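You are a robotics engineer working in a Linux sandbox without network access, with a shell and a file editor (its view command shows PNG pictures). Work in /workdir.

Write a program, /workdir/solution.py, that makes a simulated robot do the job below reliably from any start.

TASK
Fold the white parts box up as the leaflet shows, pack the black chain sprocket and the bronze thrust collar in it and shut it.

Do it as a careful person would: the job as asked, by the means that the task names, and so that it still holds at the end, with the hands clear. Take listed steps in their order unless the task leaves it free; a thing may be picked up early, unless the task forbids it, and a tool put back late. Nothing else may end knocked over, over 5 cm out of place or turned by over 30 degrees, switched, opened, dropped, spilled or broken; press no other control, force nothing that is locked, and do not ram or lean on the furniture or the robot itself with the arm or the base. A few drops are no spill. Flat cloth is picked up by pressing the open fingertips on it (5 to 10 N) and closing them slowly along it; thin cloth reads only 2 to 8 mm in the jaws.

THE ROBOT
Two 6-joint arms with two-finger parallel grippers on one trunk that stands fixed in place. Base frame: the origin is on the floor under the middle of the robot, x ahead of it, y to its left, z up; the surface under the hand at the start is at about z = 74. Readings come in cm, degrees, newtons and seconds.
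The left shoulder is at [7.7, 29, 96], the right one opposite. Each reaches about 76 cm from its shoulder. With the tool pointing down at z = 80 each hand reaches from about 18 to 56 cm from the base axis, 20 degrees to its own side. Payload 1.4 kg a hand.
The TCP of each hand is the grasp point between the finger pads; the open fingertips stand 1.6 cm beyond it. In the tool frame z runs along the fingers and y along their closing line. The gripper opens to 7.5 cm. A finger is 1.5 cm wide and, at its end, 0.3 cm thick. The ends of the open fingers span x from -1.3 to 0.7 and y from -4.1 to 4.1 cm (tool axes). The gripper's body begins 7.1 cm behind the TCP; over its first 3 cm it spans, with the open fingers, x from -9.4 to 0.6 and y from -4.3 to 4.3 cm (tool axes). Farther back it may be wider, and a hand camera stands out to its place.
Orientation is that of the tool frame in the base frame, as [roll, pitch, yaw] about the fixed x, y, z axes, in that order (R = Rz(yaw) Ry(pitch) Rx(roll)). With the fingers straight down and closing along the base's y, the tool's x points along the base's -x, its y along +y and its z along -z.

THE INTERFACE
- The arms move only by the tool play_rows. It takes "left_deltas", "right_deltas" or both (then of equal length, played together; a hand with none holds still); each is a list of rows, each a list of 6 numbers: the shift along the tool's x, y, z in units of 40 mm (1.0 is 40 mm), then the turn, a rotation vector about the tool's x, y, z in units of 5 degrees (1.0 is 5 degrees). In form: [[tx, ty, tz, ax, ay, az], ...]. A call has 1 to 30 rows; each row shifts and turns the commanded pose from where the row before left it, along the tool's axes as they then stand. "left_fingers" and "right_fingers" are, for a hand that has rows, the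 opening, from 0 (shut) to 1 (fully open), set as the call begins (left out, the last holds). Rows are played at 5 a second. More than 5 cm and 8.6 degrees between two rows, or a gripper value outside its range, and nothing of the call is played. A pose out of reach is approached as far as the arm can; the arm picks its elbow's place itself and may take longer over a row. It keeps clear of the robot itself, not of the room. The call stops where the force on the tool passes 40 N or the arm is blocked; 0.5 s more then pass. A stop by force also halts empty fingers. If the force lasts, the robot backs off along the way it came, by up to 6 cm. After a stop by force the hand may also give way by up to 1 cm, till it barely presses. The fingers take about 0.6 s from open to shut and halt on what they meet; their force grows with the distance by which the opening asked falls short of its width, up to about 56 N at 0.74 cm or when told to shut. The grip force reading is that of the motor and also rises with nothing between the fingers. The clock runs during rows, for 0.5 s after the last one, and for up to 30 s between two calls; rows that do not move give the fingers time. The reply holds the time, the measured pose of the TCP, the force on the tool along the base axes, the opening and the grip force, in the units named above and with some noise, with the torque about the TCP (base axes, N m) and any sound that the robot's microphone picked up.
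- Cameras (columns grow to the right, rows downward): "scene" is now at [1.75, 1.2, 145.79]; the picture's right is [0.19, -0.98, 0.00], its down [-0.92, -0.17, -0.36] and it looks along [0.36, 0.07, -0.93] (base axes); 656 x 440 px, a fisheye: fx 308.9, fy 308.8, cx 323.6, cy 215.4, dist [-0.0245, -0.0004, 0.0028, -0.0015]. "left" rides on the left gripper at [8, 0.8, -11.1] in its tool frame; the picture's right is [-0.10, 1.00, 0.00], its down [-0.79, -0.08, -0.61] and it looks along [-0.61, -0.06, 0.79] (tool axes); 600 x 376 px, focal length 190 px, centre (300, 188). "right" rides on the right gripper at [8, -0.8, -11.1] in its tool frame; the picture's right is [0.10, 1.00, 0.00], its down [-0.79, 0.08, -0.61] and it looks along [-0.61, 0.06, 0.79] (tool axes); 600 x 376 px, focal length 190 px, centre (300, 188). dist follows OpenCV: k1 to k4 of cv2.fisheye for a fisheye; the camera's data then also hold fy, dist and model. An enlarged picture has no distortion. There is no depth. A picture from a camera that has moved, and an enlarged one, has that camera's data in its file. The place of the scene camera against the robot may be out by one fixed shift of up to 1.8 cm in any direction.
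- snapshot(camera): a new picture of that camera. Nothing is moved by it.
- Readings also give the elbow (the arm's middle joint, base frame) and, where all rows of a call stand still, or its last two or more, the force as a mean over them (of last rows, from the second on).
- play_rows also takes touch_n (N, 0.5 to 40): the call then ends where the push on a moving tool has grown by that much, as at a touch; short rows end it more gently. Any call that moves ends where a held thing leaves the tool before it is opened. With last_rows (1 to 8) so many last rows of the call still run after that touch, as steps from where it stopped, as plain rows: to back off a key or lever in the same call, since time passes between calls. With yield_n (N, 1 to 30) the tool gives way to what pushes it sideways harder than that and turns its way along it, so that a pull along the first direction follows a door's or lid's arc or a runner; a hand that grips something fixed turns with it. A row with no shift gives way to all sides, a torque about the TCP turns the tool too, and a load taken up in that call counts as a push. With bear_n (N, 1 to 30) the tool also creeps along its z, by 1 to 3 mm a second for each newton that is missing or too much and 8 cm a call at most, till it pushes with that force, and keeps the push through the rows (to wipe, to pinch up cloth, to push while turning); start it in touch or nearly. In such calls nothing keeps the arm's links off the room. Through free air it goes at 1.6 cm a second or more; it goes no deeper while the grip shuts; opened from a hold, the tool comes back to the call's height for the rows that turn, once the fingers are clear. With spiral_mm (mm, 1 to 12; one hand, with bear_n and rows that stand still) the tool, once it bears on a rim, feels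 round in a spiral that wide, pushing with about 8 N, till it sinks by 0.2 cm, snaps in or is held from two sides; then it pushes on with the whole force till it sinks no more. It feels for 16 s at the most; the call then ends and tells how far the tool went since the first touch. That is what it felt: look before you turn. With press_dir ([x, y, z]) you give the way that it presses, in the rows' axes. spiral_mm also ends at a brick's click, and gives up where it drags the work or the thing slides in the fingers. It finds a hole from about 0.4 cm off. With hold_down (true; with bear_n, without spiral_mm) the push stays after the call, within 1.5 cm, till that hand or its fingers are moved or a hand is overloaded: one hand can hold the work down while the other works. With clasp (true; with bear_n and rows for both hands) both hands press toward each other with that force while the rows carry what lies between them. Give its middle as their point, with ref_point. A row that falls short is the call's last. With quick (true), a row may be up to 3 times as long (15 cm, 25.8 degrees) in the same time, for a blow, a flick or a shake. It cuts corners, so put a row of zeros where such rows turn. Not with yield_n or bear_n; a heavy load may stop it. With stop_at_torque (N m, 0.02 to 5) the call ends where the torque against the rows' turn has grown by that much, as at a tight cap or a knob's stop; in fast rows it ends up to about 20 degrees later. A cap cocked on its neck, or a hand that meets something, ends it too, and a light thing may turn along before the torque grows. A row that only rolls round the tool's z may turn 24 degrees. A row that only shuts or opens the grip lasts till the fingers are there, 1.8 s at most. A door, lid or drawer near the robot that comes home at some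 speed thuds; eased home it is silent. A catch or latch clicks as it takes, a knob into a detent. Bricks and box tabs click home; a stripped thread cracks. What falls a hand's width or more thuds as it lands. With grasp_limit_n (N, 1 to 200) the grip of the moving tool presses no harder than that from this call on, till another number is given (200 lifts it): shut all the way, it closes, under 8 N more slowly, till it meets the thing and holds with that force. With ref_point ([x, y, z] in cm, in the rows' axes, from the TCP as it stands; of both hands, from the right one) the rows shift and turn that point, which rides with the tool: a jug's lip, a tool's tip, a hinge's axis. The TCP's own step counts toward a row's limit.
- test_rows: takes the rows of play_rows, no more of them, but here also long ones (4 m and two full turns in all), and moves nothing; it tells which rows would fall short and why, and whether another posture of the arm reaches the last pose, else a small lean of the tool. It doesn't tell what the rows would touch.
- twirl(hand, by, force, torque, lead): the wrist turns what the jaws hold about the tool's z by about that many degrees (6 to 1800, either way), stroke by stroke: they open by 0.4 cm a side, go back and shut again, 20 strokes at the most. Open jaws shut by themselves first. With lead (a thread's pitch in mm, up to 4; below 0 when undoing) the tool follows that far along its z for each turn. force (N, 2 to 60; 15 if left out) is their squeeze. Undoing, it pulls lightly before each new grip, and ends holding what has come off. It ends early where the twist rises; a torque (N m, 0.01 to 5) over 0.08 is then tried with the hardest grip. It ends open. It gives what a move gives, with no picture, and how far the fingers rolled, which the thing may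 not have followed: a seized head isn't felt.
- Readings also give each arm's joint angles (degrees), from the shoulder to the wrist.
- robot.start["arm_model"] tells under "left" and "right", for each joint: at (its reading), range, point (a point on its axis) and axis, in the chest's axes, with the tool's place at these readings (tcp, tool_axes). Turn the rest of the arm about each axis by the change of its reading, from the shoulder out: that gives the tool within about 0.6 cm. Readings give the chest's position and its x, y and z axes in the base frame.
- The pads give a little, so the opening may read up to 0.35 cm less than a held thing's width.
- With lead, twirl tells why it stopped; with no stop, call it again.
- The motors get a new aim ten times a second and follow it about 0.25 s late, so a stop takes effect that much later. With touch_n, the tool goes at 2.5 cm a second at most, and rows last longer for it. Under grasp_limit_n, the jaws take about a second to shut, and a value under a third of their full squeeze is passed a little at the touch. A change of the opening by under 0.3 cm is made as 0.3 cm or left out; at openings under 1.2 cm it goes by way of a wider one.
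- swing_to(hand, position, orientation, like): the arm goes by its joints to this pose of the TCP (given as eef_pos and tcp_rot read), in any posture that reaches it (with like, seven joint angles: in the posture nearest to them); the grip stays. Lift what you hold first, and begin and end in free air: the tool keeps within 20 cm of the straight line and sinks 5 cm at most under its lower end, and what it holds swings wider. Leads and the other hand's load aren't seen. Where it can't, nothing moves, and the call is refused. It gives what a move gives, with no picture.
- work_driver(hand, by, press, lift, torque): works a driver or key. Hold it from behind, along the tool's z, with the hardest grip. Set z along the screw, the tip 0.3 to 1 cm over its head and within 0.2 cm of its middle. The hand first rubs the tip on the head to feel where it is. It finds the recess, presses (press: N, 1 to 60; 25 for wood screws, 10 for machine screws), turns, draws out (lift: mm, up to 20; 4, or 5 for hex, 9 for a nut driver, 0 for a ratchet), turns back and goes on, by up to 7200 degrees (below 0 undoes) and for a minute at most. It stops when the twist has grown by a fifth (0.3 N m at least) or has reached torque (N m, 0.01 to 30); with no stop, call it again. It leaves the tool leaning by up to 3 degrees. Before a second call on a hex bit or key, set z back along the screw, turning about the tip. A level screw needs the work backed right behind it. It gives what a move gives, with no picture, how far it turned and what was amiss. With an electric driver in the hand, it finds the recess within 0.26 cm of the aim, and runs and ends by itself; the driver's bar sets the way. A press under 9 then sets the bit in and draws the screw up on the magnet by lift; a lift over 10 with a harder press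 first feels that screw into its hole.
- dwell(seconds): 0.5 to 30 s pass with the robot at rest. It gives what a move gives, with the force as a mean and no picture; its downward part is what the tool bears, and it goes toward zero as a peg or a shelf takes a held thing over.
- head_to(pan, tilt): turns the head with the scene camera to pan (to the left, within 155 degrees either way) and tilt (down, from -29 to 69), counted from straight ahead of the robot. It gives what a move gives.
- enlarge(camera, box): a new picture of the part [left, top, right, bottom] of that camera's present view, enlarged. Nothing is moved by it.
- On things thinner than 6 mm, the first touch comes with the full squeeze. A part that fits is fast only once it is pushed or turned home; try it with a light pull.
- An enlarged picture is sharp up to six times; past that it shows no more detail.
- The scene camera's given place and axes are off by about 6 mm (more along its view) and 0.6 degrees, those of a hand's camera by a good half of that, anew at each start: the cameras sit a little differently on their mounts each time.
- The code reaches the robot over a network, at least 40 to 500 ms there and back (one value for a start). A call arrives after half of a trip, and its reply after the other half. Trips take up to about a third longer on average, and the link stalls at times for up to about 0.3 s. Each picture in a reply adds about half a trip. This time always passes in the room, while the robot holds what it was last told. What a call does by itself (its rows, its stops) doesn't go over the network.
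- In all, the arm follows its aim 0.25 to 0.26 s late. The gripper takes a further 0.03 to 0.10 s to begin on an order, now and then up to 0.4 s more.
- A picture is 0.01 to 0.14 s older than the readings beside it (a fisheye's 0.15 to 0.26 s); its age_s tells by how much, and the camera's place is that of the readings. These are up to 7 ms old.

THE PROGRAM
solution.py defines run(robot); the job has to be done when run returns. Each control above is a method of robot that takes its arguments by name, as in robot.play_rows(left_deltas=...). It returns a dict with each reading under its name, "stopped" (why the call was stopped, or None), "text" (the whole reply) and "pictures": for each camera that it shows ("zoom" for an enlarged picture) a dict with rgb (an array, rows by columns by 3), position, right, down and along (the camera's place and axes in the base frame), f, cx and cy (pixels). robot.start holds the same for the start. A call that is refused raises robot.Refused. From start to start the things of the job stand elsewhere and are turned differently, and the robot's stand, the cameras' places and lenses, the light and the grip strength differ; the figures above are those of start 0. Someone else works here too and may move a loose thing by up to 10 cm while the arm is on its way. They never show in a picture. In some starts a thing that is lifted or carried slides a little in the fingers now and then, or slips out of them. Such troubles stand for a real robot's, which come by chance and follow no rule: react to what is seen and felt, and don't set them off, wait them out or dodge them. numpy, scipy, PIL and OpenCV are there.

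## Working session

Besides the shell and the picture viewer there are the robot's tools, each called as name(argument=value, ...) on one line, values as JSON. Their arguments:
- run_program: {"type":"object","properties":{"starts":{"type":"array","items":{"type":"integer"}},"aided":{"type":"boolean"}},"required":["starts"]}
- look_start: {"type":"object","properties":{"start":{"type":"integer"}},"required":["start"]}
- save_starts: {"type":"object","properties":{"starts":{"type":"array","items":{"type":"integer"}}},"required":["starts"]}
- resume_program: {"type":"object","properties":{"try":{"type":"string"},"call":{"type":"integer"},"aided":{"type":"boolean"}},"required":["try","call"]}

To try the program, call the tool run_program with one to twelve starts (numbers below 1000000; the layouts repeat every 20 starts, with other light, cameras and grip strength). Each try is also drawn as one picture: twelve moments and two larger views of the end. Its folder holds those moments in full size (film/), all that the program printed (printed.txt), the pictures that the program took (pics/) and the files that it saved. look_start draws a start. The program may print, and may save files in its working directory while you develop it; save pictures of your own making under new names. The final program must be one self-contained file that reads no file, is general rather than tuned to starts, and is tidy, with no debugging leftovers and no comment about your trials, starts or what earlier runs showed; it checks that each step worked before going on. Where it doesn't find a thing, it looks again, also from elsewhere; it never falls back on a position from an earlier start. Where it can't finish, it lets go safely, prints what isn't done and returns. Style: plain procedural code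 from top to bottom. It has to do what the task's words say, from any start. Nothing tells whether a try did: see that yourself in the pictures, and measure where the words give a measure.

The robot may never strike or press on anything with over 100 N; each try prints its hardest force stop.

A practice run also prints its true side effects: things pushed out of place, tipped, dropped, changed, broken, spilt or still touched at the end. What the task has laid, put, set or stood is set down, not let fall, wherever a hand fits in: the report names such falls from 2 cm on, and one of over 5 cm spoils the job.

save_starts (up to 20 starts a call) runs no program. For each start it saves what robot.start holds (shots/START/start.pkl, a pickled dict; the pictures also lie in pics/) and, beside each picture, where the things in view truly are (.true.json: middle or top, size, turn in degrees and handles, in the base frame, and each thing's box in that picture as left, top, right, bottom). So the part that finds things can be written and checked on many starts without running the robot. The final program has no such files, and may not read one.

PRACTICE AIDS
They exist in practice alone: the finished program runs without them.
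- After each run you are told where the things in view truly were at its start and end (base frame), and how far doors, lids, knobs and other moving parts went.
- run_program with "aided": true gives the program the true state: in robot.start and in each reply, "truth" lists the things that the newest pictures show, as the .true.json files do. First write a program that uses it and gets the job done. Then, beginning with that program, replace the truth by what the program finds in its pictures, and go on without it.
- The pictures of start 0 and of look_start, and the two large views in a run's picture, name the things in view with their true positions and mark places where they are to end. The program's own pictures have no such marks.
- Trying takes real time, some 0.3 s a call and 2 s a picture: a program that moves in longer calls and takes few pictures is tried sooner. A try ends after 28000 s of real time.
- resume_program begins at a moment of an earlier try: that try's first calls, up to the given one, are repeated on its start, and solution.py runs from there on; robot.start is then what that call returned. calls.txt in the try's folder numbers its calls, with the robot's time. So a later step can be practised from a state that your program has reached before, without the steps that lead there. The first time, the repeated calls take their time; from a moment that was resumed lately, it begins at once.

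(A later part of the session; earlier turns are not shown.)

```bash
cd /workdir; cat src/a_arm.py src/b_box.py src/c_motion.py
```

```text
"""Folds the white parts box, packs the sprocket and the collar in it and shuts it.

Lengths are in cm. The box frame has its origin on the table under the middle of the
box's floor, u across the box, v towards the lid and w up.
"""
from contextlib import suppress
from functools import partial
from itertools import product
from types import SimpleNamespace

import cv2
import numpy as np
from scipy.ndimage import map_coordinates
from scipy.spatial.transform import Rotation

TABLE = 74.0
HANDS = ("left", "right")
S = SimpleNamespace()  # the robot, its arms and the estimate of the scene


class Failed(Exception):
    """A step that can't be finished."""


# ---------------------------------------------------------------- arm geometry

JOINTS = [0, 1, 3, 4, 5, 6]  # the real joints among the seven that are read
OPEN = 7.5


def spin(axis, angle):
    """Rotation about x, y or z (0, 1, 2) by an angle or an array of angles."""
    R = np.zeros(np.shape(angle) + (3, 3))
    i, j = (axis + 1) % 3, (axis + 2) % 3
    R[..., axis, axis] = 1
    R[..., i, i] = R[..., j, j] = np.cos(angle)
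    R[..., j, i] = np.sin(angle)
    R[..., i, j] = -np.sin(angle)
    return R


def matrix(vector):
    return Rotation.from_rotvec(vector).as_matrix()


def rotvec(R):
    return Rotation.from_matrix(R).as_rotvec()


def norm(vectors):
    return np.linalg.norm(vectors, axis=-1)


def make_arm(start, hand):
    """Link lengths and joint ranges from the robot's own arm model."""
    model = start["arm_model"][hand]
    point, axis = np.array(model["point"])[JOINTS], np.array(model["axis"])[JOINTS]
    at = np.radians(model["at"])[JOINTS]
    wrist = point[5] + (point[4] - point[5]) @ axis[5] * axis[5]
    fore = point[3] - point[2]
    return SimpleNamespace(
        hand=hand,
        loaded=False,
        sign=axis[0, 2],
        base=np.r_[point[0, :2], point[1, 2]] + np.round(start["chest position"], 1),
        links=np.array([norm((point[1] - point[0])[:2]), norm(point[2] - point[1]),
                        norm(fore), norm(wrist - point[3])]),
        bend=at[1] + at[2] - np.arctan2(norm(fore[:2]), fore[2]),
        wrist=np.array(model["tool_axes"]) @ (wrist - model["tcp"]),
        limits=np.radians(model["range"])[JOINTS])


def forward(arm, q):
    """The joints' points and axes, the TCP and the tool's axes for joint angles q (..., 6)."""
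    q1, q2, q3, q4, q5, q6 = np.moveaxis(q, -1, 0)
    plane = spin(2, arm.sign * q1)
    points = [arm.base + 0 * plane[..., 0]]
    for length, pitch in zip(arm.links, (np.pi / 2, q2, q2 + q3 - arm.bend, q2 + q3 + q4)):
        points.append(points[-1] + length * (plane @ spin(1, pitch))[..., 2])
    pitched = plane @ spin(1, q2 + q3 + q4)
    R = pitched @ spin(0, arm.sign * (q5 - np.pi / 2)) @ spin(2, arm.sign * q6)
    axes = [arm.sign * plane[..., 2], plane[..., 1], plane[..., 1], plane[..., 1],
            arm.sign * pitched[..., 0], arm.sign * R[..., 2]]
    return np.stack(points + points[-1:], -2), np.stack(axes, -2), points[-1] - R @ arm.wrist, R


def inverse(arm, p, R):
    """Joint angles for TCP poses, without regard to the joints' ranges."""
    shoulder, upper, fore, drop = arm.links
    W = p + R @ arm.wrist - arm.base
    azimuth = np.arctan2(W[..., 1], W[..., 0])
    M = spin(2, -azimuth) @ R
    pitch = np.arctan2(M[..., 0, 2], M[..., 2, 2]) % (2 * np.pi)
    r = norm(W[..., :2]) - shoulder - drop * np.sin(pitch)
    z = W[..., 2] - drop * np.cos(pitch)
    elbow = np.arccos(np.clip((r * r + z * z - upper ** 2 - fore ** 2) / (2 * upper * fore), -1, 1))
    q2 = np.arctan2(r, z) - np.arctan2(fore * np.sin(elbow), upper + fore * np.cos(elbow))
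    q3 = elbow + arm.bend
    return np.stack([arm.sign * azimuth, q2, q3, pitch - q2 - q3,
                     np.pi / 2 - arm.sign * np.arcsin(M[..., 1, 2]),
                     arm.sign * np.arctan2(M[..., 1, 0], M[..., 1, 1])], -1)


def slack(arm, q):
    """How far (degrees) the joints are from their stops and the elbow from being stretched."""
    room = np.minimum(q - arm.limits[:, 0], arm.limits[:, 1] - q).min(-1)
    return np.degrees(np.minimum(room, q[..., 2] - arm.bend - 0.25))


def sag(arm, q):
    """By how much the links hang off the motors' angles under their weight."""
    points, axes, p, R = forward(arm, q)
    tool = p + R @ [-4.4, 0, -10]
    loads = np.stack([tool, points[..., 3, :], tool, tool, tool, tool], -2)
    torque = (np.cross(loads - points, [0, 0, -0.01]) * axes).sum(-1)
    return np.radians([0, 3, 0, 8.5, 6, 0]) * torque


def balls(arm, q, opening):
    """Spheres (x, y, z, radius) that fill out the gripper, the wrist and the arm."""
    finger = [(0.05, 0.12, 1.2, 0.45), (0.1, 0.3, -1, 0.6), (-2, 0.3, -1, 0.6), (-0.2, 0.6, -3.5, 0.9),
              (-2.2, 0.6, -3.5, 0.9), (-4.2, 0.6, -3.5, 0.9), (-0.5, 1.2, -6, 1.2), (-3.2, 1.2, -6, 1.2),
              (-5.8, 1.2, -6, 1.2), (-8.4, 1.2, -6.4, 1.2)]
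    tool = [(x, side * (opening / 2 + y), z, r) for x, y, z, r in finger for side in (1, -1)]
    tool += [(x, y, -8.6, 1.5) for x in (-8.2, -5.7, -3.2, -0.7) for y in (-3.4, 0, 3.4)]
    tool += [(-4.4, 0, z, 3.2) for z in (-11, -14, -17)]
    tool = np.array(tool + [(8.7, 0, -12, 1.8), (1.5, 0, -12.3, 0.6), (4.5, 0, -12.3, 0.6)])
    points, axes, p, R = forward(arm, q)
    shoulder, elbow, knuckle, wrist = np.moveaxis(points[..., 1:5, :], -2, 0)
    centres = [wrist - 2.4 * arm.sign * axes[..., 4, :], (wrist + knuckle) / 2]
    centres += [elbow + (knuckle - elbow) * t for t in np.linspace(0, 1, 7)]
    centres += [shoulder + (elbow - shoulder) * t for t in (0.3, 0.5, 0.7, 0.85)]
    centres = np.concatenate([p[..., None, :] + tool[:, :3] @ np.swapaxes(R, -1, -2),
                              np.stack(centres, -2)], -2)
    return centres, np.r_[tool[:, 3], 3.0, 3.0, [3.5] * 11]


# ---------------------------------------------------------------- the blank

HALF_CARD = 0.15


def mirrored(half):
    return half + [(-u, v) for u, v in reversed(half)]


def make_panels():
    """Each panel: its parent, a point on its crease, the way it lies from there, its outline."""
    panels = {
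        "floor": (None, (0, 0), (0, 1), mirrored([(7.65, -7.65), (7.65, 7.65)])),
        "front": ("floor", (0, -7.65), (0, -1), mirrored([(7.82, -13.19), (7.82, -7.65)])),
        "top": ("front", (0, -13.19), (0, -1), mirrored([(7.45, -13.84), (7.45, -13.19)])),
        "inner": ("top", (0, -13.84), (0, -1), mirrored([(7.1, -19.2), (7.42, -13.84)])),
        "back": ("floor", (0, 7.65), (0, 1), mirrored([(7.66, 7.65), (7.66, 13.14)])),
        "lid": ("back", (0, 13.14), (0, 1), mirrored([(7.25, 13.14), (7.25, 27.49)])),
        "flap": ("lid", (0, 27.49), (0, 1), mirrored([(6.76, 27.49), (5.56, 32.2)]))}
    side = [(7.65, -7.35), (13.17, -7.35), (13.17, 7.35), (7.65, 7.35)]
    ear = [(8.0, 7.35), (12.98, 7.35), (12.98, 11.33), (11.98, 13.35), (8.0, 13.35)]
    wing = [(7.22, 13.84), (8.14, 14.04), (9.23, 14.77), (10.57, 16.43), (11.9, 19.0), (11.9, 25.05),
            (7.22, 26.89)]
    for s in (-1, 1):
        panels["side", s] = ("floor", (s * 7.65, 0), (s, 0), np.array(side)[::s] * (s, 1))
        panels["wing", s] = ("lid", (s * 7.22, 0), (s, 0), np.array(wing)[::s] * (s, 1))
        for t in (-1, 1):
            panels["ear", s, t] = (("side", s), (0, t * 7.35), (0, t), np.array(ear)[::s * t] * (s, t))
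    return panels


PANELS = make_panels()
NAMES = list(PANELS)


def lineage(name):
    return [] if name is None else [name] + lineage(PANELS[name][0])


MOVES = np.array([[crease in lineage(name) for crease in NAMES] for name in NAMES])


def list_edges(step=0.5):
    """Points along the floor's slots, both rims of all cut edges and the creases; their normals and panels."""
    points, normals = [], []
    for s in (-1, 1):
        points += [(s * u, -7 - 0.24 * t, HALF_CARD) for u in np.arange(2.8, 5.7, step) for t in (-1, 1)]
        normals += [(0, t, 0) for _ in np.arange(2.8, 5.7, step) for t in (-1, 1)]
        points += [(s * 4.2 - 1.8 * t, -7, HALF_CARD) for t in (-1, 1)] * 4
        normals += [(t, 0, 0) for t in (-1, 1)] * 4
    owners = [0] * len(points)
    for k, (name, (_, _, _, outline)) in enumerate(PANELS.items()):
        creases = [PANELS[other][1:3] for other in NAMES[1:] if name in (other, PANELS[other][0])]
        for a, b in zip(np.array(outline), np.roll(outline, -1, axis=0)):
            length = norm(b - a)
            folded = any(max(abs((a - at) @ out), abs((b - at) @ out)) < 0.1 for at, out in creases)
            count = int(length / step / (1 + 0.5 * folded)) * (length > 1)
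            for t in (np.arange(count) + 0.8) / (count + 0.6):
                u, v = a + (b - a) * t
                tab = name == "inner" and v < -19.19 and 2.2 < abs(u) < 6.1
                if not tab or 2.8 < abs(u) < 5.5:
                    for w in (0,) if folded else (HALF_CARD, -HALF_CARD):
                        points.append((u, v - 0.3 * tab, w))
                        normals.append(((b - a)[1] / length, (a - b)[0] / length, 0))
                        owners.append(k)
    return np.array(points), np.array(normals), np.array(owners)


EDGE, EDGE_OUT, EDGE_PANEL = list_edges()
EDGE_FOLDED = EDGE[:, 2] == 0

# The estimate: the box's x, y and yaw, its creases' angles, each arm's joint offsets and camera
# mount, the scene camera's mount, and the play of the joints in the newest picture.
POSE = slice(0, 3)
CREASES = slice(3, 17)
MOUNT = {"left": slice(17, 29), "right": slice(29, 41), "scene": slice(41, 47)}
PLAY = slice(47, 53)
SLOT = {name: 2 + k for k, name in enumerate(NAMES)}


def angle(name):
    return np.degrees(S.x[SLOT[name]])


def panel_frames(x):
    """For each panel, the rotation and shift from the flat blank to the room, and its crease."""
    turns, shifts = [spin(2, x[2])], [np.array([x[0], x[1], TABLE + HALF_CARD])]
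    axes, pivots = [np.array([0, 0, 1.0])], [shifts[0]]
    for name in NAMES[1:]:
        parent, at, out, _ = PANELS[name]
        R, t = turns[NAMES.index(parent)], shifts[NAMES.index(parent)]
        at, axis = np.array([*at, 0]), np.array([out[1], -out[0], 0.0])
        fold = spin(int(out[0] != 0), x[SLOT[name]] * axis.sum())
        turns.append(R @ fold)
        shifts.append(t + R @ (at - fold @ at))
        axes.append(R @ axis)
        pivots.append(t + R @ at)
    return np.array(turns), np.array(shifts), np.array(axes), np.array(pivots)


# ---------------------------------------------------------------- moving the arms

LAG_UP = np.radians([0.42, 1.12, 0.85, 1.25, 1.1, 0.9])  # how far friction makes the joints trail
LAG_DOWN = np.radians([0.45, 1.45, 1.05, 1.3, 1.1, 1.0])
BACKLASH = np.array([0.42, 0.08, 0.04, 0.03, 0.13, 0.07])  # the links trail by this share of it again
STIFFNESS = np.array([70, 80, 80, 10, 10, 10]) * 100.0  # N cm per radian
DOWN = np.diag([-1.0, 1, -1])
TIP = np.array([0.05, 0, 1.6])  # between the fingertips, in the tool frame


def other(arm):
    return S.arms[HANDS[arm.hand == "left"]]


def read(reply):
    """Takes in the readings of a reply."""
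    for hand, arm in S.arms.items():
        R = Rotation.from_euler("xyz", reply[hand + "_tcp_rot"], degrees=True).as_matrix()
        arm.q = inverse(arm, np.array(reply[hand + "_eef_pos"]), R)
        arm.opening, arm.felt = reply[hand + "_opening"], np.array(reply[hand + "_force"])
        if reply["stopped"]:
            arm.sent, arm.adrift = arm.q, True
    return reply


def to_room(points, R):
    """Poses in the box frame as poses in the room."""
    turn = spin(2, S.x[2])
    return np.array(points, float) @ turn.T + [S.x[0], S.x[1], TABLE], turn @ R


def to_box(point, R):
    turn = spin(2, S.x[2])
    return (point - [S.x[0], S.x[1], TABLE]) @ turn, turn.T @ R


def aims_for(arm, points, R, at=TIP):
    """The joint readings at which the tool's point `at` truly is at these poses in the room."""
    q = inverse(arm, points - R @ at, R)
    return q - S.x[MOUNT[arm.hand]][:6] - sag(arm, q)


def pose_at(arm, aim, at=TIP):
    _, _, p, R = forward(arm, link_angles(arm, aim, 0, S.x))
    return p + R @ at, R


def where(arm, at=TIP):
    """Where a point of the tool is now, in the box frame."""
    _, _, p, R = forward(arm, link_angles(arm, arm.q, arm.sent - arm.q, S.x))
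    return (p + R @ at - [S.x[0], S.x[1], TABLE]) @ spin(2, S.x[2])


def straight(start, poses, speed, turn_speed):
    """A pose for each row along straight lines from start through these poses."""
    points, turns = [], []
    for (p0, R0), (p1, R1) in zip([start] + poses, poses):
        turn = rotvec(R0.T @ R1)
        count = int(max(norm(p1 - p0) / speed, np.degrees(norm(turn)) / turn_speed) * 5) + 1
        shares = np.arange(1, count + 1)[:, None] / count
        points.append(p0 + (p1 - p0) * shares)
        turns.append(R0 @ matrix(turn * shares))
    return np.concatenate(points), np.concatenate(turns)


def play(arm, aims, opening=None, force=None, at=TIP, **options):
    """Runs the joints through these aims, leading them by their lag and by the force to be given."""
    if slack(arm, np.array(aims)).min() < -2:
        raise Failed(f"a pose is out of the {arm.hand} arm's reach")
    start_force = arm.force
    arm.force = start_force if force is None else spin(2, S.x[2]) @ force
    rows, (_, _, p0, R0) = [], forward(arm, arm.sent)
    for k, aim in enumerate(aims):
        points, axes, p, R = forward(arm, aim)
        push = start_force + (arm.force - start_force) * (k + 1) / len(aims)
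        give = np.cross(axes, p + R @ at - points) @ push / STIFFNESS
        arm.lag = np.clip(arm.lag + 12 * (aim - arm.aim), -LAG_DOWN, LAG_UP)
        arm.aim, arm.sent = aim, np.clip(aim + arm.lag * (1 + BACKLASH) + give, *arm.limits.T)
        for p1, R1 in zip(*straight((p0, R0), [forward(arm, arm.sent)[2:]], 24, 42)):
            rows.append(np.r_[(p1 - p0) @ R0 / 4, np.degrees(rotvec(R0.T @ R1)) / 5].tolist())
            p0, R0 = p1, R1
    if opening is not None:
        options = {arm.hand + "_fingers": float(np.clip(opening / OPEN, 0, 1)), "grasp_limit_n": 200, **options}
    for k in range(0, len(rows), 30):
        reply = read(S.robot.play_rows(**{arm.hand + "_deltas": rows[k:k + 30]}, **options))
        S.heard += reply["text"]
        if "left the tool" in str(reply["stopped"]) and not arm.loaded:  # card that bends away between the fingers
            if norm(other(arm).force):
                play(other(arm), [other(arm).aim] * 2)
            return play(arm, aims[np.argmin(norm(np.array(aims) - arm.q)):], at=at, **options)
        if reply["stopped"] or "out of reach" in reply["text"]:
            arm.sent = arm.q
            arrived = norm(pose_at(arm, arm.q)[0] - pose_at(arm, arm.aim)[0]) < 1.6
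            if arrived and "blocked" in str(reply["stopped"]) and norm(start_force) + norm(arm.force) > 3:
                return  # a pressing hand counts as blocked
            arm.aim, arm.force = arm.q, np.zeros(3)
            raise Failed(f"the {arm.hand} hand stopped short: {reply['stopped'] or 'out of reach'}")


def move(arm, poses, at=TIP, speed=8, turn_speed=30, rows=0, **options):
    """Takes the tool's point `at` through poses of the box frame, in at least so many rows."""
    way = straight(pose_at(arm, arm.aim, at), [to_room(*pose) for pose in poses], speed, turn_speed)
    aims = list(aims_for(arm, *way, at))
    play(arm, aims + aims[-1:] * max(1, int(rows) - len(aims)), at=at, **options)


def swing(arm, aim):
    """Goes there by the robot's own means, which also sets the commanded pose anew."""
    _, _, p, R = forward(arm, aim)
    try:
        read(S.robot.swing_to(hand=arm.hand, position=p.tolist(), like=np.insert(np.degrees(aim), 2, 0).tolist(),
                              orientation=Rotation.from_matrix(R).as_euler("xyz", degrees=True).tolist()))
    except S.robot.Refused as refusal:
        raise Failed(f"the {arm.hand} arm finds no way: {refusal}") from refusal
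    arm.sent, arm.aim, arm.force, arm.adrift = aim, arm.q, np.zeros(3), False
    arm.lag = np.clip(aim - arm.q, -LAG_DOWN, LAG_UP)


def glide(arm, aim, **options):
    """Goes there through free air, all joints turning evenly; the arm draws back where something is in its way."""
    distance = norm(forward(arm, aim)[2] - forward(arm, arm.aim)[2])
    shares = np.linspace(0, 1, int(max(distance / 4, np.degrees(abs(aim - arm.aim).max()) / 7)) + 2)[1:, None]
    bows = np.arange(4)[:, None, None] * np.sin(np.pi * shares) * np.radians([0, -9, 6, 1, 0, 0])
    paths = arm.aim + (aim - arm.aim) * shares + bows
    centres, radii = balls(arm, paths, OPEN)
    ease = np.minimum((room_gap(centres) - radii).min(2), slack(arm, paths))
    path = paths[np.argmax(np.minimum(ease, 2).sum(1) - 0.3 * np.arange(4))]
    play(arm, list(path) + [aim], force=np.zeros(3), **options)


def pointing(heading, lean=0, towards=0):
    """The tool pointing down, its camera towards heading, its top leaning that way (degrees)."""
    axis = spin(2, np.radians(towards))[:, 1]
    return matrix(axis * np.radians(lean)) @ spin(2, np.radians(heading + 180)) @ DOWN


def rise(arm, height):
    """Lifts the fingertips straight up to that height over the table, if they are lower."""
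    point, R = pose_at(arm, arm.aim)
    if point[2] < TABLE + height - 0.5:
        aims = aims_for(arm, *straight((point, R), [(np.r_[point[:2], TABLE + height], R)], 12, 30))
        play(arm, list(np.clip(aims, *(arm.limits + [0.03, -0.03]).T)), force=np.zeros(3))


def parked(arm, wrist):
    """The joints with the hand out of the way at its own side, the last one at this angle."""
    return np.r_[inverse(arm, np.array([27, -38 * arm.sign, 99.0]), DOWN)[:5], wrist]


def park(arm):
    if norm(parked(arm, arm.aim[5]) - arm.aim) > 0.1:
        rise(arm, S.safe_height)
        glide(arm, parked(arm, arm.aim[5]))


def travel(arm, point, R, opening, alone=True):
    """Takes a hand over the box's walls to a pose above them."""
    goal = aims_for(arm, *to_room(point, R))
    if alone:
        park(other(arm))
    elif abs(goal[5] - arm.aim[5]) > 0.5:
        glide(arm, parked(arm, goal[5]))
    if norm(pose_at(arm, goal)[0] - pose_at(arm, arm.aim)[0]) > 7 or norm(goal - arm.aim) > 0.5:
        rise(arm, S.safe_height)
    glide(arm, goal, opening=opening)
    if arm.adrift:
        swing(arm, goal)


def touch_down(arm, pose, force, **options):
    """Comes down gently on this pose and presses with that force."""
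    move(arm, [(pose[0] + [0, 0, 1], pose[1])], **options)
    move(arm, [pose], speed=1.5, force=[0, 0, -force], rows=6)
```

```bash
cd /workdir; cat src/e_plan.py src/f_look.py src/g_fold.py
```

```text
# ---------------------------------------------------------------- placing the box within the arms' reach

def room_gap(points):
    """Distance from the robot's own base plate, from the leaflet and from the higher bench at the table's end."""
    x, y, z = np.moveaxis(points, -1, 0)
    plate = np.stack([x - 17, z - 86.5], -1)
    plate = norm(np.maximum(plate, 0)) + np.minimum(plate.max(-1), 0)
    along, behind, up = np.moveaxis((points - S.leaflet.foot) @ S.leaflet.axes, -1, 0)
    leaflet = np.max([-behind, abs(along) - S.leaflet.half_width, up - 32], 0) - 0.7
    return np.min([plate, leaflet, np.max([S.table_edge + 26 - x, y - S.table_end - 3, z - 100], 0)], 0)


def parts_gap(points):
    """Distance from the parts that lie on the table."""
    gaps = [norm(points - [*place, TABLE]) - 2.8 for place in S.parts]
    return np.min(gaps + [np.full(points.shape[:-1], 99)], 0)


def blank_rims(boxes):
    """Points along the blank's edges with the box in each of these places."""
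    turns, shifts = panel_frames(np.r_[0, 0, 0, S.x[3:]])[:2]
    rim = (np.einsum("nij,nj->ni", turns[EDGE_PANEL], EDGE) + shifts[EDGE_PANEL])[::8]
    return (spin(2, boxes[:, None, 2]) @ rim[..., None])[..., 0] + np.c_[boxes[:, :2], 0 * boxes[:, 0]][:, None]


def margins(way, boxes):
    """How easily (1 is enough) the arms take a way's poses with the box in each of these places."""
    turn, shift = spin(2, boxes[:, None, 2]), np.c_[boxes[:, :2], np.full(len(boxes), TABLE)][:, None]
    aims = []
    for arm, poses, _ in way.poses:
        points, R = map(np.array, zip(*poses))
        aims.append(aims_for(arm, (turn @ points[..., None])[..., 0] + shift, turn @ R))
    margin = np.min([slack(arm, q).min(1) / 4 for (arm, _, _), q in zip(way.poses, aims)], 0)
    for group in np.array_split(np.nonzero(margin > 0)[0], len(boxes) // 100 + 1):
        if not len(group):
            continue
        bodies = [balls(arm, q[group], opening) for (arm, _, opening), q in zip(way.poses, aims)]
        gaps = [(np.minimum(room_gap(centres), parts_gap(centres)) - radii).min((1, 2)) for centres, radii in bodies]
        if len(bodies) == 2:
            (a, radii), (b, _) = bodies
            gaps.append((norm(a[:, :, :, None] - b[:, :, None]) - radii[:, None] - radii).min((1, 2, 3)) - 4.5)
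        margin[group] = np.minimum(margin[group], np.min(gaps, 0))
    return margin


def blank_margins(boxes):
    """How well (1 is enough) the blank lies on the table and clear of other things in these places."""
    points = blank_rims(boxes)
    height = points[..., 2] - TABLE
    under_plate = np.where(height < 4, 5, 1) * (points[..., 0] < 25)
    gaps = np.minimum(room_gap(points + under_plate[..., None] * [1, 0, 0]), parts_gap(points) - 1.2 - 0.9 * height)
    spine = spin(2, boxes[:, None, 2])[..., :2, :2] @ np.array(mirrored([(6, -14), (6, 24)]))[..., None]
    on_table = spine[..., 0] + boxes[:, None, :2] - [S.table_edge, S.table_end]
    return np.minimum(gaps.min(1), on_table.min((1, 2)))


SLIP = 0.2  # how much farther pressing fingertips go than the blank under them


def walls_up():
    return [s for s in (-1, 1) if angle(("side", s)) > 60]


def ways_to_shift():
    """Holds for moving the box: on a side wall or, while there is none, on its floor."""
    holds = [(np.array([s * 8, 0, 3.2]), pointing(heading)) for s in walls_up() for heading in (90, 270)]
    holds = holds or [(np.array([0, 0, 0.3]), pointing(heading)) for heading in (0, 90, 180, 270)]
    return [SimpleNamespace(arm=arm, hold=(point, R), ready=(np.r_[point[:2], 9], R),
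                            poses=[(arm, [(point, R), (np.r_[point[:2], 9], R)], 6)])
            for arm in S.arms.values() for point, R in holds]


def drag(way, goal):
    """Slides the flat blank there under the open fingertips."""
    shift, press = np.r_[goal[:2] - S.x[:2], 0], 9
    touch_down(way.arm, way.hold, press)
    way.arm.force = 0.6 * press * shift / max(norm(shift), 3) - [0, 0, press]
    S.x[POSE] += (1 + SLIP) * shift
    move(way.arm, [way.hold])
    move(way.arm, [way.hold], force=[0, 0, -press], rows=2)
    move(way.arm, [(way.hold[0] + [0, 0, 0.3], way.hold[1])], force=[0, 0, 0], rows=2)
    S.x[POSE] -= SLIP * shift
    forget(POSE, [2.2, 2.2, 0.1])


def carry(way, goal):
    """Slides and turns the box there by a side wall."""
    move(way.arm, [way.hold], opening=5)
    move(way.arm, [way.hold], opening=0, rows=4, grasp_limit_n=45)
    if way.arm.opening > 1:
        raise Failed("the side wall isn't in the fingers")
    S.x[POSE] = goal
    move(way.arm, [way.hold], turn_speed=20)
    move(way.arm, [way.hold], opening=4, rows=2)
    forget(POSE, [1.2, 1.2, 0.07])


def station(ways):
    """The best of these ways to do a step, after moving the box to where there is a good one."""
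    for moves in range(6):
        here = S.x[None, POSE]
        ease = [margins(way, here)[0] for way in ways]
        if min(max(ease), blank_margins(here)[0] + 1.5) > (1, 0.7, 0.5)[min(moves, 2)] or angle("back") > 40:
            return ways[np.argmax(ease)]
        yaws = S.x[2] + np.radians(np.arange(-48, 49, 8) if walls_up() else 0)
        boxes = np.stack(np.meshgrid(np.arange(26, 47, 1.5), np.arange(-12, 36, 3.0), yaws), -1).reshape(-1, 3)
        boxes = boxes[(blank_margins(boxes) > 0.7) & (blank_margins((boxes + here) / 2) > min(0, *blank_margins(here)))]
        holds = ways_to_shift()
        ends = boxes + (0 if walls_up() else SLIP) * (boxes - here)
        reach = np.array([np.minimum(margins(hold, ends), margins(hold, here)) for hold in holds])
        suited = reach.max(0) > 0.7
        score = 100 * suited - 0.025 * norm(boxes[:, :2] - here[:, :2]) - abs(boxes[:, 2] - here[:, 2])
        for step, weight in zip([ways] + S.next_steps, (1, 0.5, 0.5, 0.5, 0.5)):
            ease = np.max([margins(way, boxes[suited]) for way in step], 0)
            score[suited] += weight * np.clip(ease, -10 * (step is ways), 2.5)
            suited[suited] = ease > 1.5
        hold = holds[reach[:, score.argmax()].argmax()]
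        travel(hold.arm, *hold.ready, OPEN)
        look(hold.arm)
        (carry if walls_up() else drag)(hold, boxes[score.argmax()])
        move(hold.arm, [hold.ready])
        look(hold.arm)
    raise Failed("the box can't be brought within reach")


def arrive(ways):
    """The way to do a step, with its hand over its place and the box seen from there."""
    for _ in range(3):
        last = S.way if S.doubt and any(way is S.way for way in ways) else None
        S.way = way = last or station(ways)
        travel(way.arm, *way.ready, OPEN)
        look(way.arm)
        if margins(way, S.x[None, POSE])[0] > 0.45 or angle("back") > 40:
            return way
    raise Failed("the box doesn't stay within reach")


# ---------------------------------------------------------------- looking about

HEAD_POSES = ((10, 62), (-10, 55), (30, 68))  # pan and tilt


def picture(camera):
    return make_view(camera, S.robot.snapshot(camera=camera)["pictures"][camera])


def overview(pan, tilt):
    """A picture of the table from the head, with both arms out of the way."""
    for arm in S.arms.values():
        park(arm)
    read(S.robot.head_to(pan=pan, tilt=tilt))
    return picture("scene")


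def from_above(view, xs, ys, height=0):
    """The picture's colours on a level grid over the table, the grid, and where it is in view."""
    points = np.stack(np.meshgrid(xs, ys, TABLE + height, indexing="ij"), -1)[:, :, 0]
    eye, axes, _ = camera_pose(view, S.x)
    pixels = project(view, eye, axes, points)
    colours = cv2.remap(view.rgb, pixels.astype(np.float32), None, cv2.INTER_LINEAR) + 5.0
    return colours, points[..., :2], in_plain_view(view, S.x, eye, points, pixels)


def largest(mask):
    mask = cv2.morphologyEx(mask.astype(np.uint8), cv2.MORPH_OPEN, np.ones((3, 3)))
    _, labels, stats, _ = cv2.connectedComponentsWithStats(mask, connectivity=4)
    if len(stats) < 2:
        raise Failed("the table and the leaflet aren't seen")
    return labels == 1 + stats[1:, cv2.CC_STAT_AREA].argmax()


def survey(view):
    """Finds the table's near and right edges and the leaflet's foot, by their tints beside the blank's."""
    colours, grid, _ = from_above(view, np.arange(8, 85, 0.5), np.arange(-55, 65, 0.5))
    warmth = colours[..., 0] / colours[..., 2]
    warmth /= np.median(warmth[norm(grid - S.x[:2]) < 7])
    wood = largest(warmth > 1.3)
    S.table_edge = np.percentile(grid[wood.argmax(0), 0, 0][wood.sum(0) > 40], 30)
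    S.table_end = np.median(grid[0, wood.argmax(1), 1][wood.sum(1) > 40])
    hull = cv2.convexHull(grid[largest((warmth < 0.87) & (grid[..., 0] > S.table_edge + 10))].astype(np.float32))
    corners = cv2.approxPolyDP(hull, 1.2, True)[:, 0]
    sides = np.roll(corners, -1, axis=0) - corners
    k = np.argmin(sides[:, 1] + corners[:, 0] + sides[:, 0] / 2)
    S.leaflet = SimpleNamespace(foot=np.r_[corners[k] + sides[k] / 2, TABLE], half_width=norm(sides[k]) / 2 + 2,
                                axes=spin(2, np.arctan2(sides[k, 1], sides[k, 0])) @ spin(0, np.radians(-20)))


def find_discs(view, xs, ys, least=0.22):
    """The places of round, dark things of the parts' size on the table, the plainest first."""
    colours, grid, free = from_above(view, xs, ys, 0.5)
    light = np.log(colours)
    across, along = np.meshgrid(*[np.arange(-4.5, 4.6, xs[1] - xs[0])] * 2)
    radius, sector = np.hypot(across, along), np.arctan2(across, along) // (np.pi / 4) % 8

    def mean(image, zone):
        return cv2.filter2D(image, -1, zone / zone.sum(), borderType=cv2.BORDER_REPLICATE)

    inside = [mean(light, (abs(radius - 1.9) < 0.6) & (sector == k)) for k in range(8)]
    around = [mean(light, (abs(radius - 3.4) < 0.6) & (sector == k)) for k in range(8)]
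    contrast = np.sort(np.minimum(np.subtract(around, inside), 1), 0)
    score = (contrast[:2].mean(0) + contrast.mean(0)).max(-1) / 2 * (mean(free * 1.0, radius < 3.2) > 0.9)
    places = []
    while score.max() > least and len(places) < 3:
        best = grid.reshape(-1, 2)[score.argmax()]
        weight = np.maximum(score - 0.8 * score.max(), 0) * (norm(grid - best) < 2)
        places.append((grid * weight[..., None]).sum((0, 1)) / weight.sum())
        score[norm(grid - best) < 5] = 0
    return places


def find_box(shift, turn):
    """Finds the box from the head, up to so many cm and degrees from where it is thought to be."""
    for pan, tilt in HEAD_POSES:
        view, before = overview(pan, tilt), S.x.copy()
        S.x = search_pose(view, S.x, shift, turn, 1.4, S.doubt)
        forget(POSE, [2, 2, 0.08])
        if see(view, S.doubt):
            S.doubt, S.way = {name: (angle(name) - 15, angle(name) + 15) for name in S.doubt}, None
            return view
        S.x = before
    raise Failed("the box isn't found")


def find_parts(count):
    """Finds up to so many parts on the table from the head, and lists the darker one first."""
    S.parts = []
    for pan, tilt in HEAD_POSES * (count > 0):
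        view = overview(pan, tilt)
        places = find_discs(view, np.arange(S.table_edge, 75, 0.4), np.arange(S.table_end, 55, 0.4))
        places = [place for place in places if room_gap(np.r_[place, TABLE]) > 1 and norm(place - S.x[:2]) > 9][:count]
        places.sort(key=lambda place: from_above(view, *(place[:, None] + np.arange(-2, 2.1)))[0][..., 0].mean())
        S.parts = max(S.parts, places, key=len)
        if len(places) == count:
            return


def look(arm):
    """Finds the box and the angles of the creases in doubt in a new picture of this hand's camera."""
    if not see(picture(arm.hand), S.doubt):
        raise Failed("the box isn't seen")
    S.doubt = {}


def calibrate(arm):
    """Learns how a hand and its camera are off their readings, by looking at the blank in several ways."""
    side, found = -arm.sign, 0
    middle = np.array([31, side * np.clip(side * S.x[1], -2, 28), TABLE + 10])
    for shift, turn, lean, towards in (([0, 3, 3], 0, 0, 0), ([3, 6, 0], -70, 15, 180), ([-1, 0, 0], 15, 20, 90),
                                       ([-2, 5, -2], -80, 15, 0)):
        glide(arm, aims_for(arm, middle + np.multiply(shift, [1, side, 1]),
                            pointing(180 + side * turn, lean, side * towards)), opening=OPEN)
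        view = picture(arm.hand)
        fit_fingertips(view)
        found += see(view, {}, roughly=found < 2)
    park(arm)
    if found < 2:
        raise Failed(f"the {arm.hand} hand's camera doesn't make out the blank")


def get_ready(robot):
    """Parks the arms and finds the things on the table."""
    S.robot, S.arms = robot, {hand: make_arm(robot.start, hand) for hand in HANDS}
    S.safe_height, S.next_steps, S.parts, S.doubt, S.way, S.heard = 8, [], [], {}, None, ""
    S.table_edge, S.table_end, S.leaflet = 10, -100, SimpleNamespace(foot=0, axes=np.eye(3), half_width=0)
    read(robot.start)
    start_estimate(38, 15, 0)
    for arm in S.arms.values():
        swing(arm, parked(arm, 0))
    survey(find_box(22, 180))
    find_parts(2)
    if len(S.parts) < 2:
        raise Failed("a part isn't found")


# ---------------------------------------------------------------- folding flaps that lie on the table

KEPT = 0.59  # the share of a bend that a crease keeps when it has been held for some seconds
HOLD_ROWS = 22
MOST_LEAN = 42
PINCH_LEAN = -12


def arc(start, end, step=5.5):
    return np.linspace(start, end, int(abs(end - start) / step) + 2)


def expect(name, degrees):
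    """Notes about where a crease should now rest, and that the box may have shifted."""
    S.x[SLOT[name]] = np.radians(degrees)
    loosen(POSE, [0.75, 0.75, 0.03])


def leaning(work, lean):
    """The tool with its fingers closing across the crease and its top leaning inwards."""
    return pointing(work.heading, lean, np.degrees(np.arctan2(-work.out[1], -work.out[0])))


def slope(work, degrees):
    return work.out * np.cos(np.radians(degrees)) + [0, 0, np.sin(np.radians(degrees))]


def pinned(work, inside, lean, opening, up=0):
    """The pose with the inner fingertip on the card, that far inside the crease."""
    point = work.origin - inside * work.out + [0, 0, 2 * HALF_CARD + up]
    return point + slope(work, lean) * opening / 2, leaning(work, lean)


def on_flap(work, radius, degrees):
    """The pose with the fingers along the flap."""
    return work.origin + [0, 0, HALF_CARD] + radius * slope(work, degrees), leaning(work, degrees - 90)


def ways_to_fold(name, low_only=False):
    """Each hand and heading that might work across this flap's crease."""
    _, at, out, outline = PANELS[name]
    ways, out = [], np.array([*out, 0.0])
    for arm in S.arms.values():
        for heading in (90, 270) if out[0] else (0, 180):
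            along = [0, 22 * (name[0] == "wing"), 0] + 3.2 * (name == "flap") * pointing(heading)[:, 0]
            work = SimpleNamespace(arm=arm, name=name, heading=heading, out=out, origin=along + [*at, 0],
                                   length=((np.array(outline) - at) @ out[:2]).max())
            poses = [pinned(work, 1, -7, OPEN), pinned(work, 2, -3, OPEN, 10), pinned(work, 1, MOST_LEAN, 6.5)]
            if not low_only:
                poses += [on_flap(work, r, 90 + PINCH_LEAN) for r in (2, 8)] + [pinned(work, 4.4, 32, 1.5)]
                poses += [on_flap(work, 2.5, 90 + MOST_LEAN), round_edge(work, 22)[0]]
            work.poses, work.ready = [(arm, poses, 6)], poses[1]
            ways.append(work)
    return ways


def pin(work, inside, lean, force):
    """Sets the open fingers across the flap and presses the inner one on the card."""
    move(work.arm, [pinned(work, inside, lean, OPEN, up) for up in (6, 1)], opening=OPEN)
    move(work.arm, [pinned(work, inside, lean, OPEN)], speed=2, force=[0, 0, -force], rows=6)


def prise(work, most):
    """Pins the blank with one fingertip and levers a low flap up with the other, at most to this angle."""
    arm, start = work.arm, angle(work.name)
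    reach = work.length * np.cos(np.radians(start))
    inside, lean = OPEN - 0.55 - reach, np.interp(start, [0, 15], [-5, -1])
    pin(work, inside, lean, 23)
    narrowest = np.cos(np.radians([MOST_LEAN, most - MOST_LEAN])) @ [inside, work.length]
    move(arm, [pinned(work, inside, lean, OPEN - 0.55)], rows=4, opening=narrowest, grasp_limit_n=10)
    gap = max(arm.opening, work.length + 0.5)
    inside = gap - reach
    move(arm, [pinned(work, inside, 4, gap - 0.1)], turn_speed=5)
    poses = [pinned(work, inside, x, gap - x / 60) for x in arc(4, MOST_LEAN)]
    move(arm, poses, force=[0, 0, -19])
    move(arm, poses[-1:], force=[0, 0, -14], rows=HOLD_ROWS)
    move(arm, [pinned(work, inside, 36, OPEN)], opening=OPEN, force=[0, 0, -4], rows=3)
    move(arm, [pinned(work, inside, 15, OPEN, 4)], force=[0, 0, 0])
    expect(work.name, 25)


def round_edge(work, degrees):
    """The pose with the fingers round the edge of a flap at this angle, their opening and their depth."""
    R, edge = leaning(work, PINCH_LEAN), on_flap(work, work.length, degrees)[0]
    depth = np.clip(edge[2] - 1, 1, 2.3)
    gap = depth * np.tan(np.radians(90 + PINCH_LEAN - degrees)) + 0.4
    return (edge + depth * R[:, 2] - slope(work, PINCH_LEAN) * gap / 2, R), gap + 2, depth


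def bend(work, top):
    """Pinches a raised flap by its edge and bends it that far. Tells whether the fingers got hold of it."""
    (tips, R), opening, depth = round_edge(work, angle(work.name))
    arm, radius = work.arm, work.length - depth
    move(arm, [(tips - (depth + 2) * R[:, 2], R), (tips, R)], opening=opening)
    move(arm, [(tips, R)], opening=0, rows=4, grasp_limit_n=20)
    if arm.opening > 1:
        move(arm, [(tips, R)], opening=opening, rows=2)
        move(arm, [(tips - (depth + 2) * R[:, 2], R)])
        return False
    move(arm, [on_flap(work, radius, x) for x in arc(90 + PINCH_LEAN, top)], force=[0, 0, -4], opening=0, grasp_limit_n=45)
    move(arm, [on_flap(work, radius, top)], rows=HOLD_ROWS)
    move(arm, [on_flap(work, radius, x) for x in arc(top, 90 + PINCH_LEAN)], force=[0, 0, 0])
    move(arm, [on_flap(work, radius, 90 + PINCH_LEAN)], opening=4, rows=2)
    move(arm, [on_flap(work, work.length + 1, 90 + PINCH_LEAN)])
    expect(work.name, KEPT * top)
    return True


def press_over(work, top):
    """Pins the blank with one fingertip, closes the other over a standing flap and holds it bent."""
    arm = work.arm
    inside = min(OPEN - 0.8 - work.length * np.cos(np.radians(angle(work.name))), 4.5)
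    pin(work, inside, 0, 16)
    for degrees, lean, rows in ((90, 15, 3), (122, 32, 3), (top, 32, 30), (122, 32, 3), (70, 10, 3)):
        a, b = np.radians([degrees, lean])
        gap = inside * np.cos(b) + work.length * np.cos(a - b)
        if degrees > 90 + lean:
            gap = (inside * np.sin(a) + HALF_CARD * (1 + np.cos(a))) / np.sin(a - b)
        move(arm, [pinned(work, inside, lean, gap)], opening=gap - 0.2, rows=rows, grasp_limit_n=30)
    move(arm, [pinned(work, inside, 10, gap, 0.5), pinned(work, inside, 0, gap, 6)], force=[0, 0, 0])
    expect(work.name, KEPT * top)


def fold_flap(ways, least, most=172):
    """Raises a flap off the table and overbends it, at most so far, until it stays at no less than this angle."""
    name, top, too_low = ways[0].name, None, 38
    for _ in range(12):
        work = arrive(ways)
        start = angle(name)
        if start > least:
            return
        S.doubt = {name: (0, 120)}
        if start < too_low:
            prise(work, most)
        elif start < 56:
            too_low = too_low if bend(work, min(most, 90 + MOST_LEAN)) else 56
        else:
            top = min(top + (least + 5 - start) / KEPT if top else (least + 5) / KEPT, most)
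            press_over(work, top)
    raise Failed(f"the {name} won't stay up")
```

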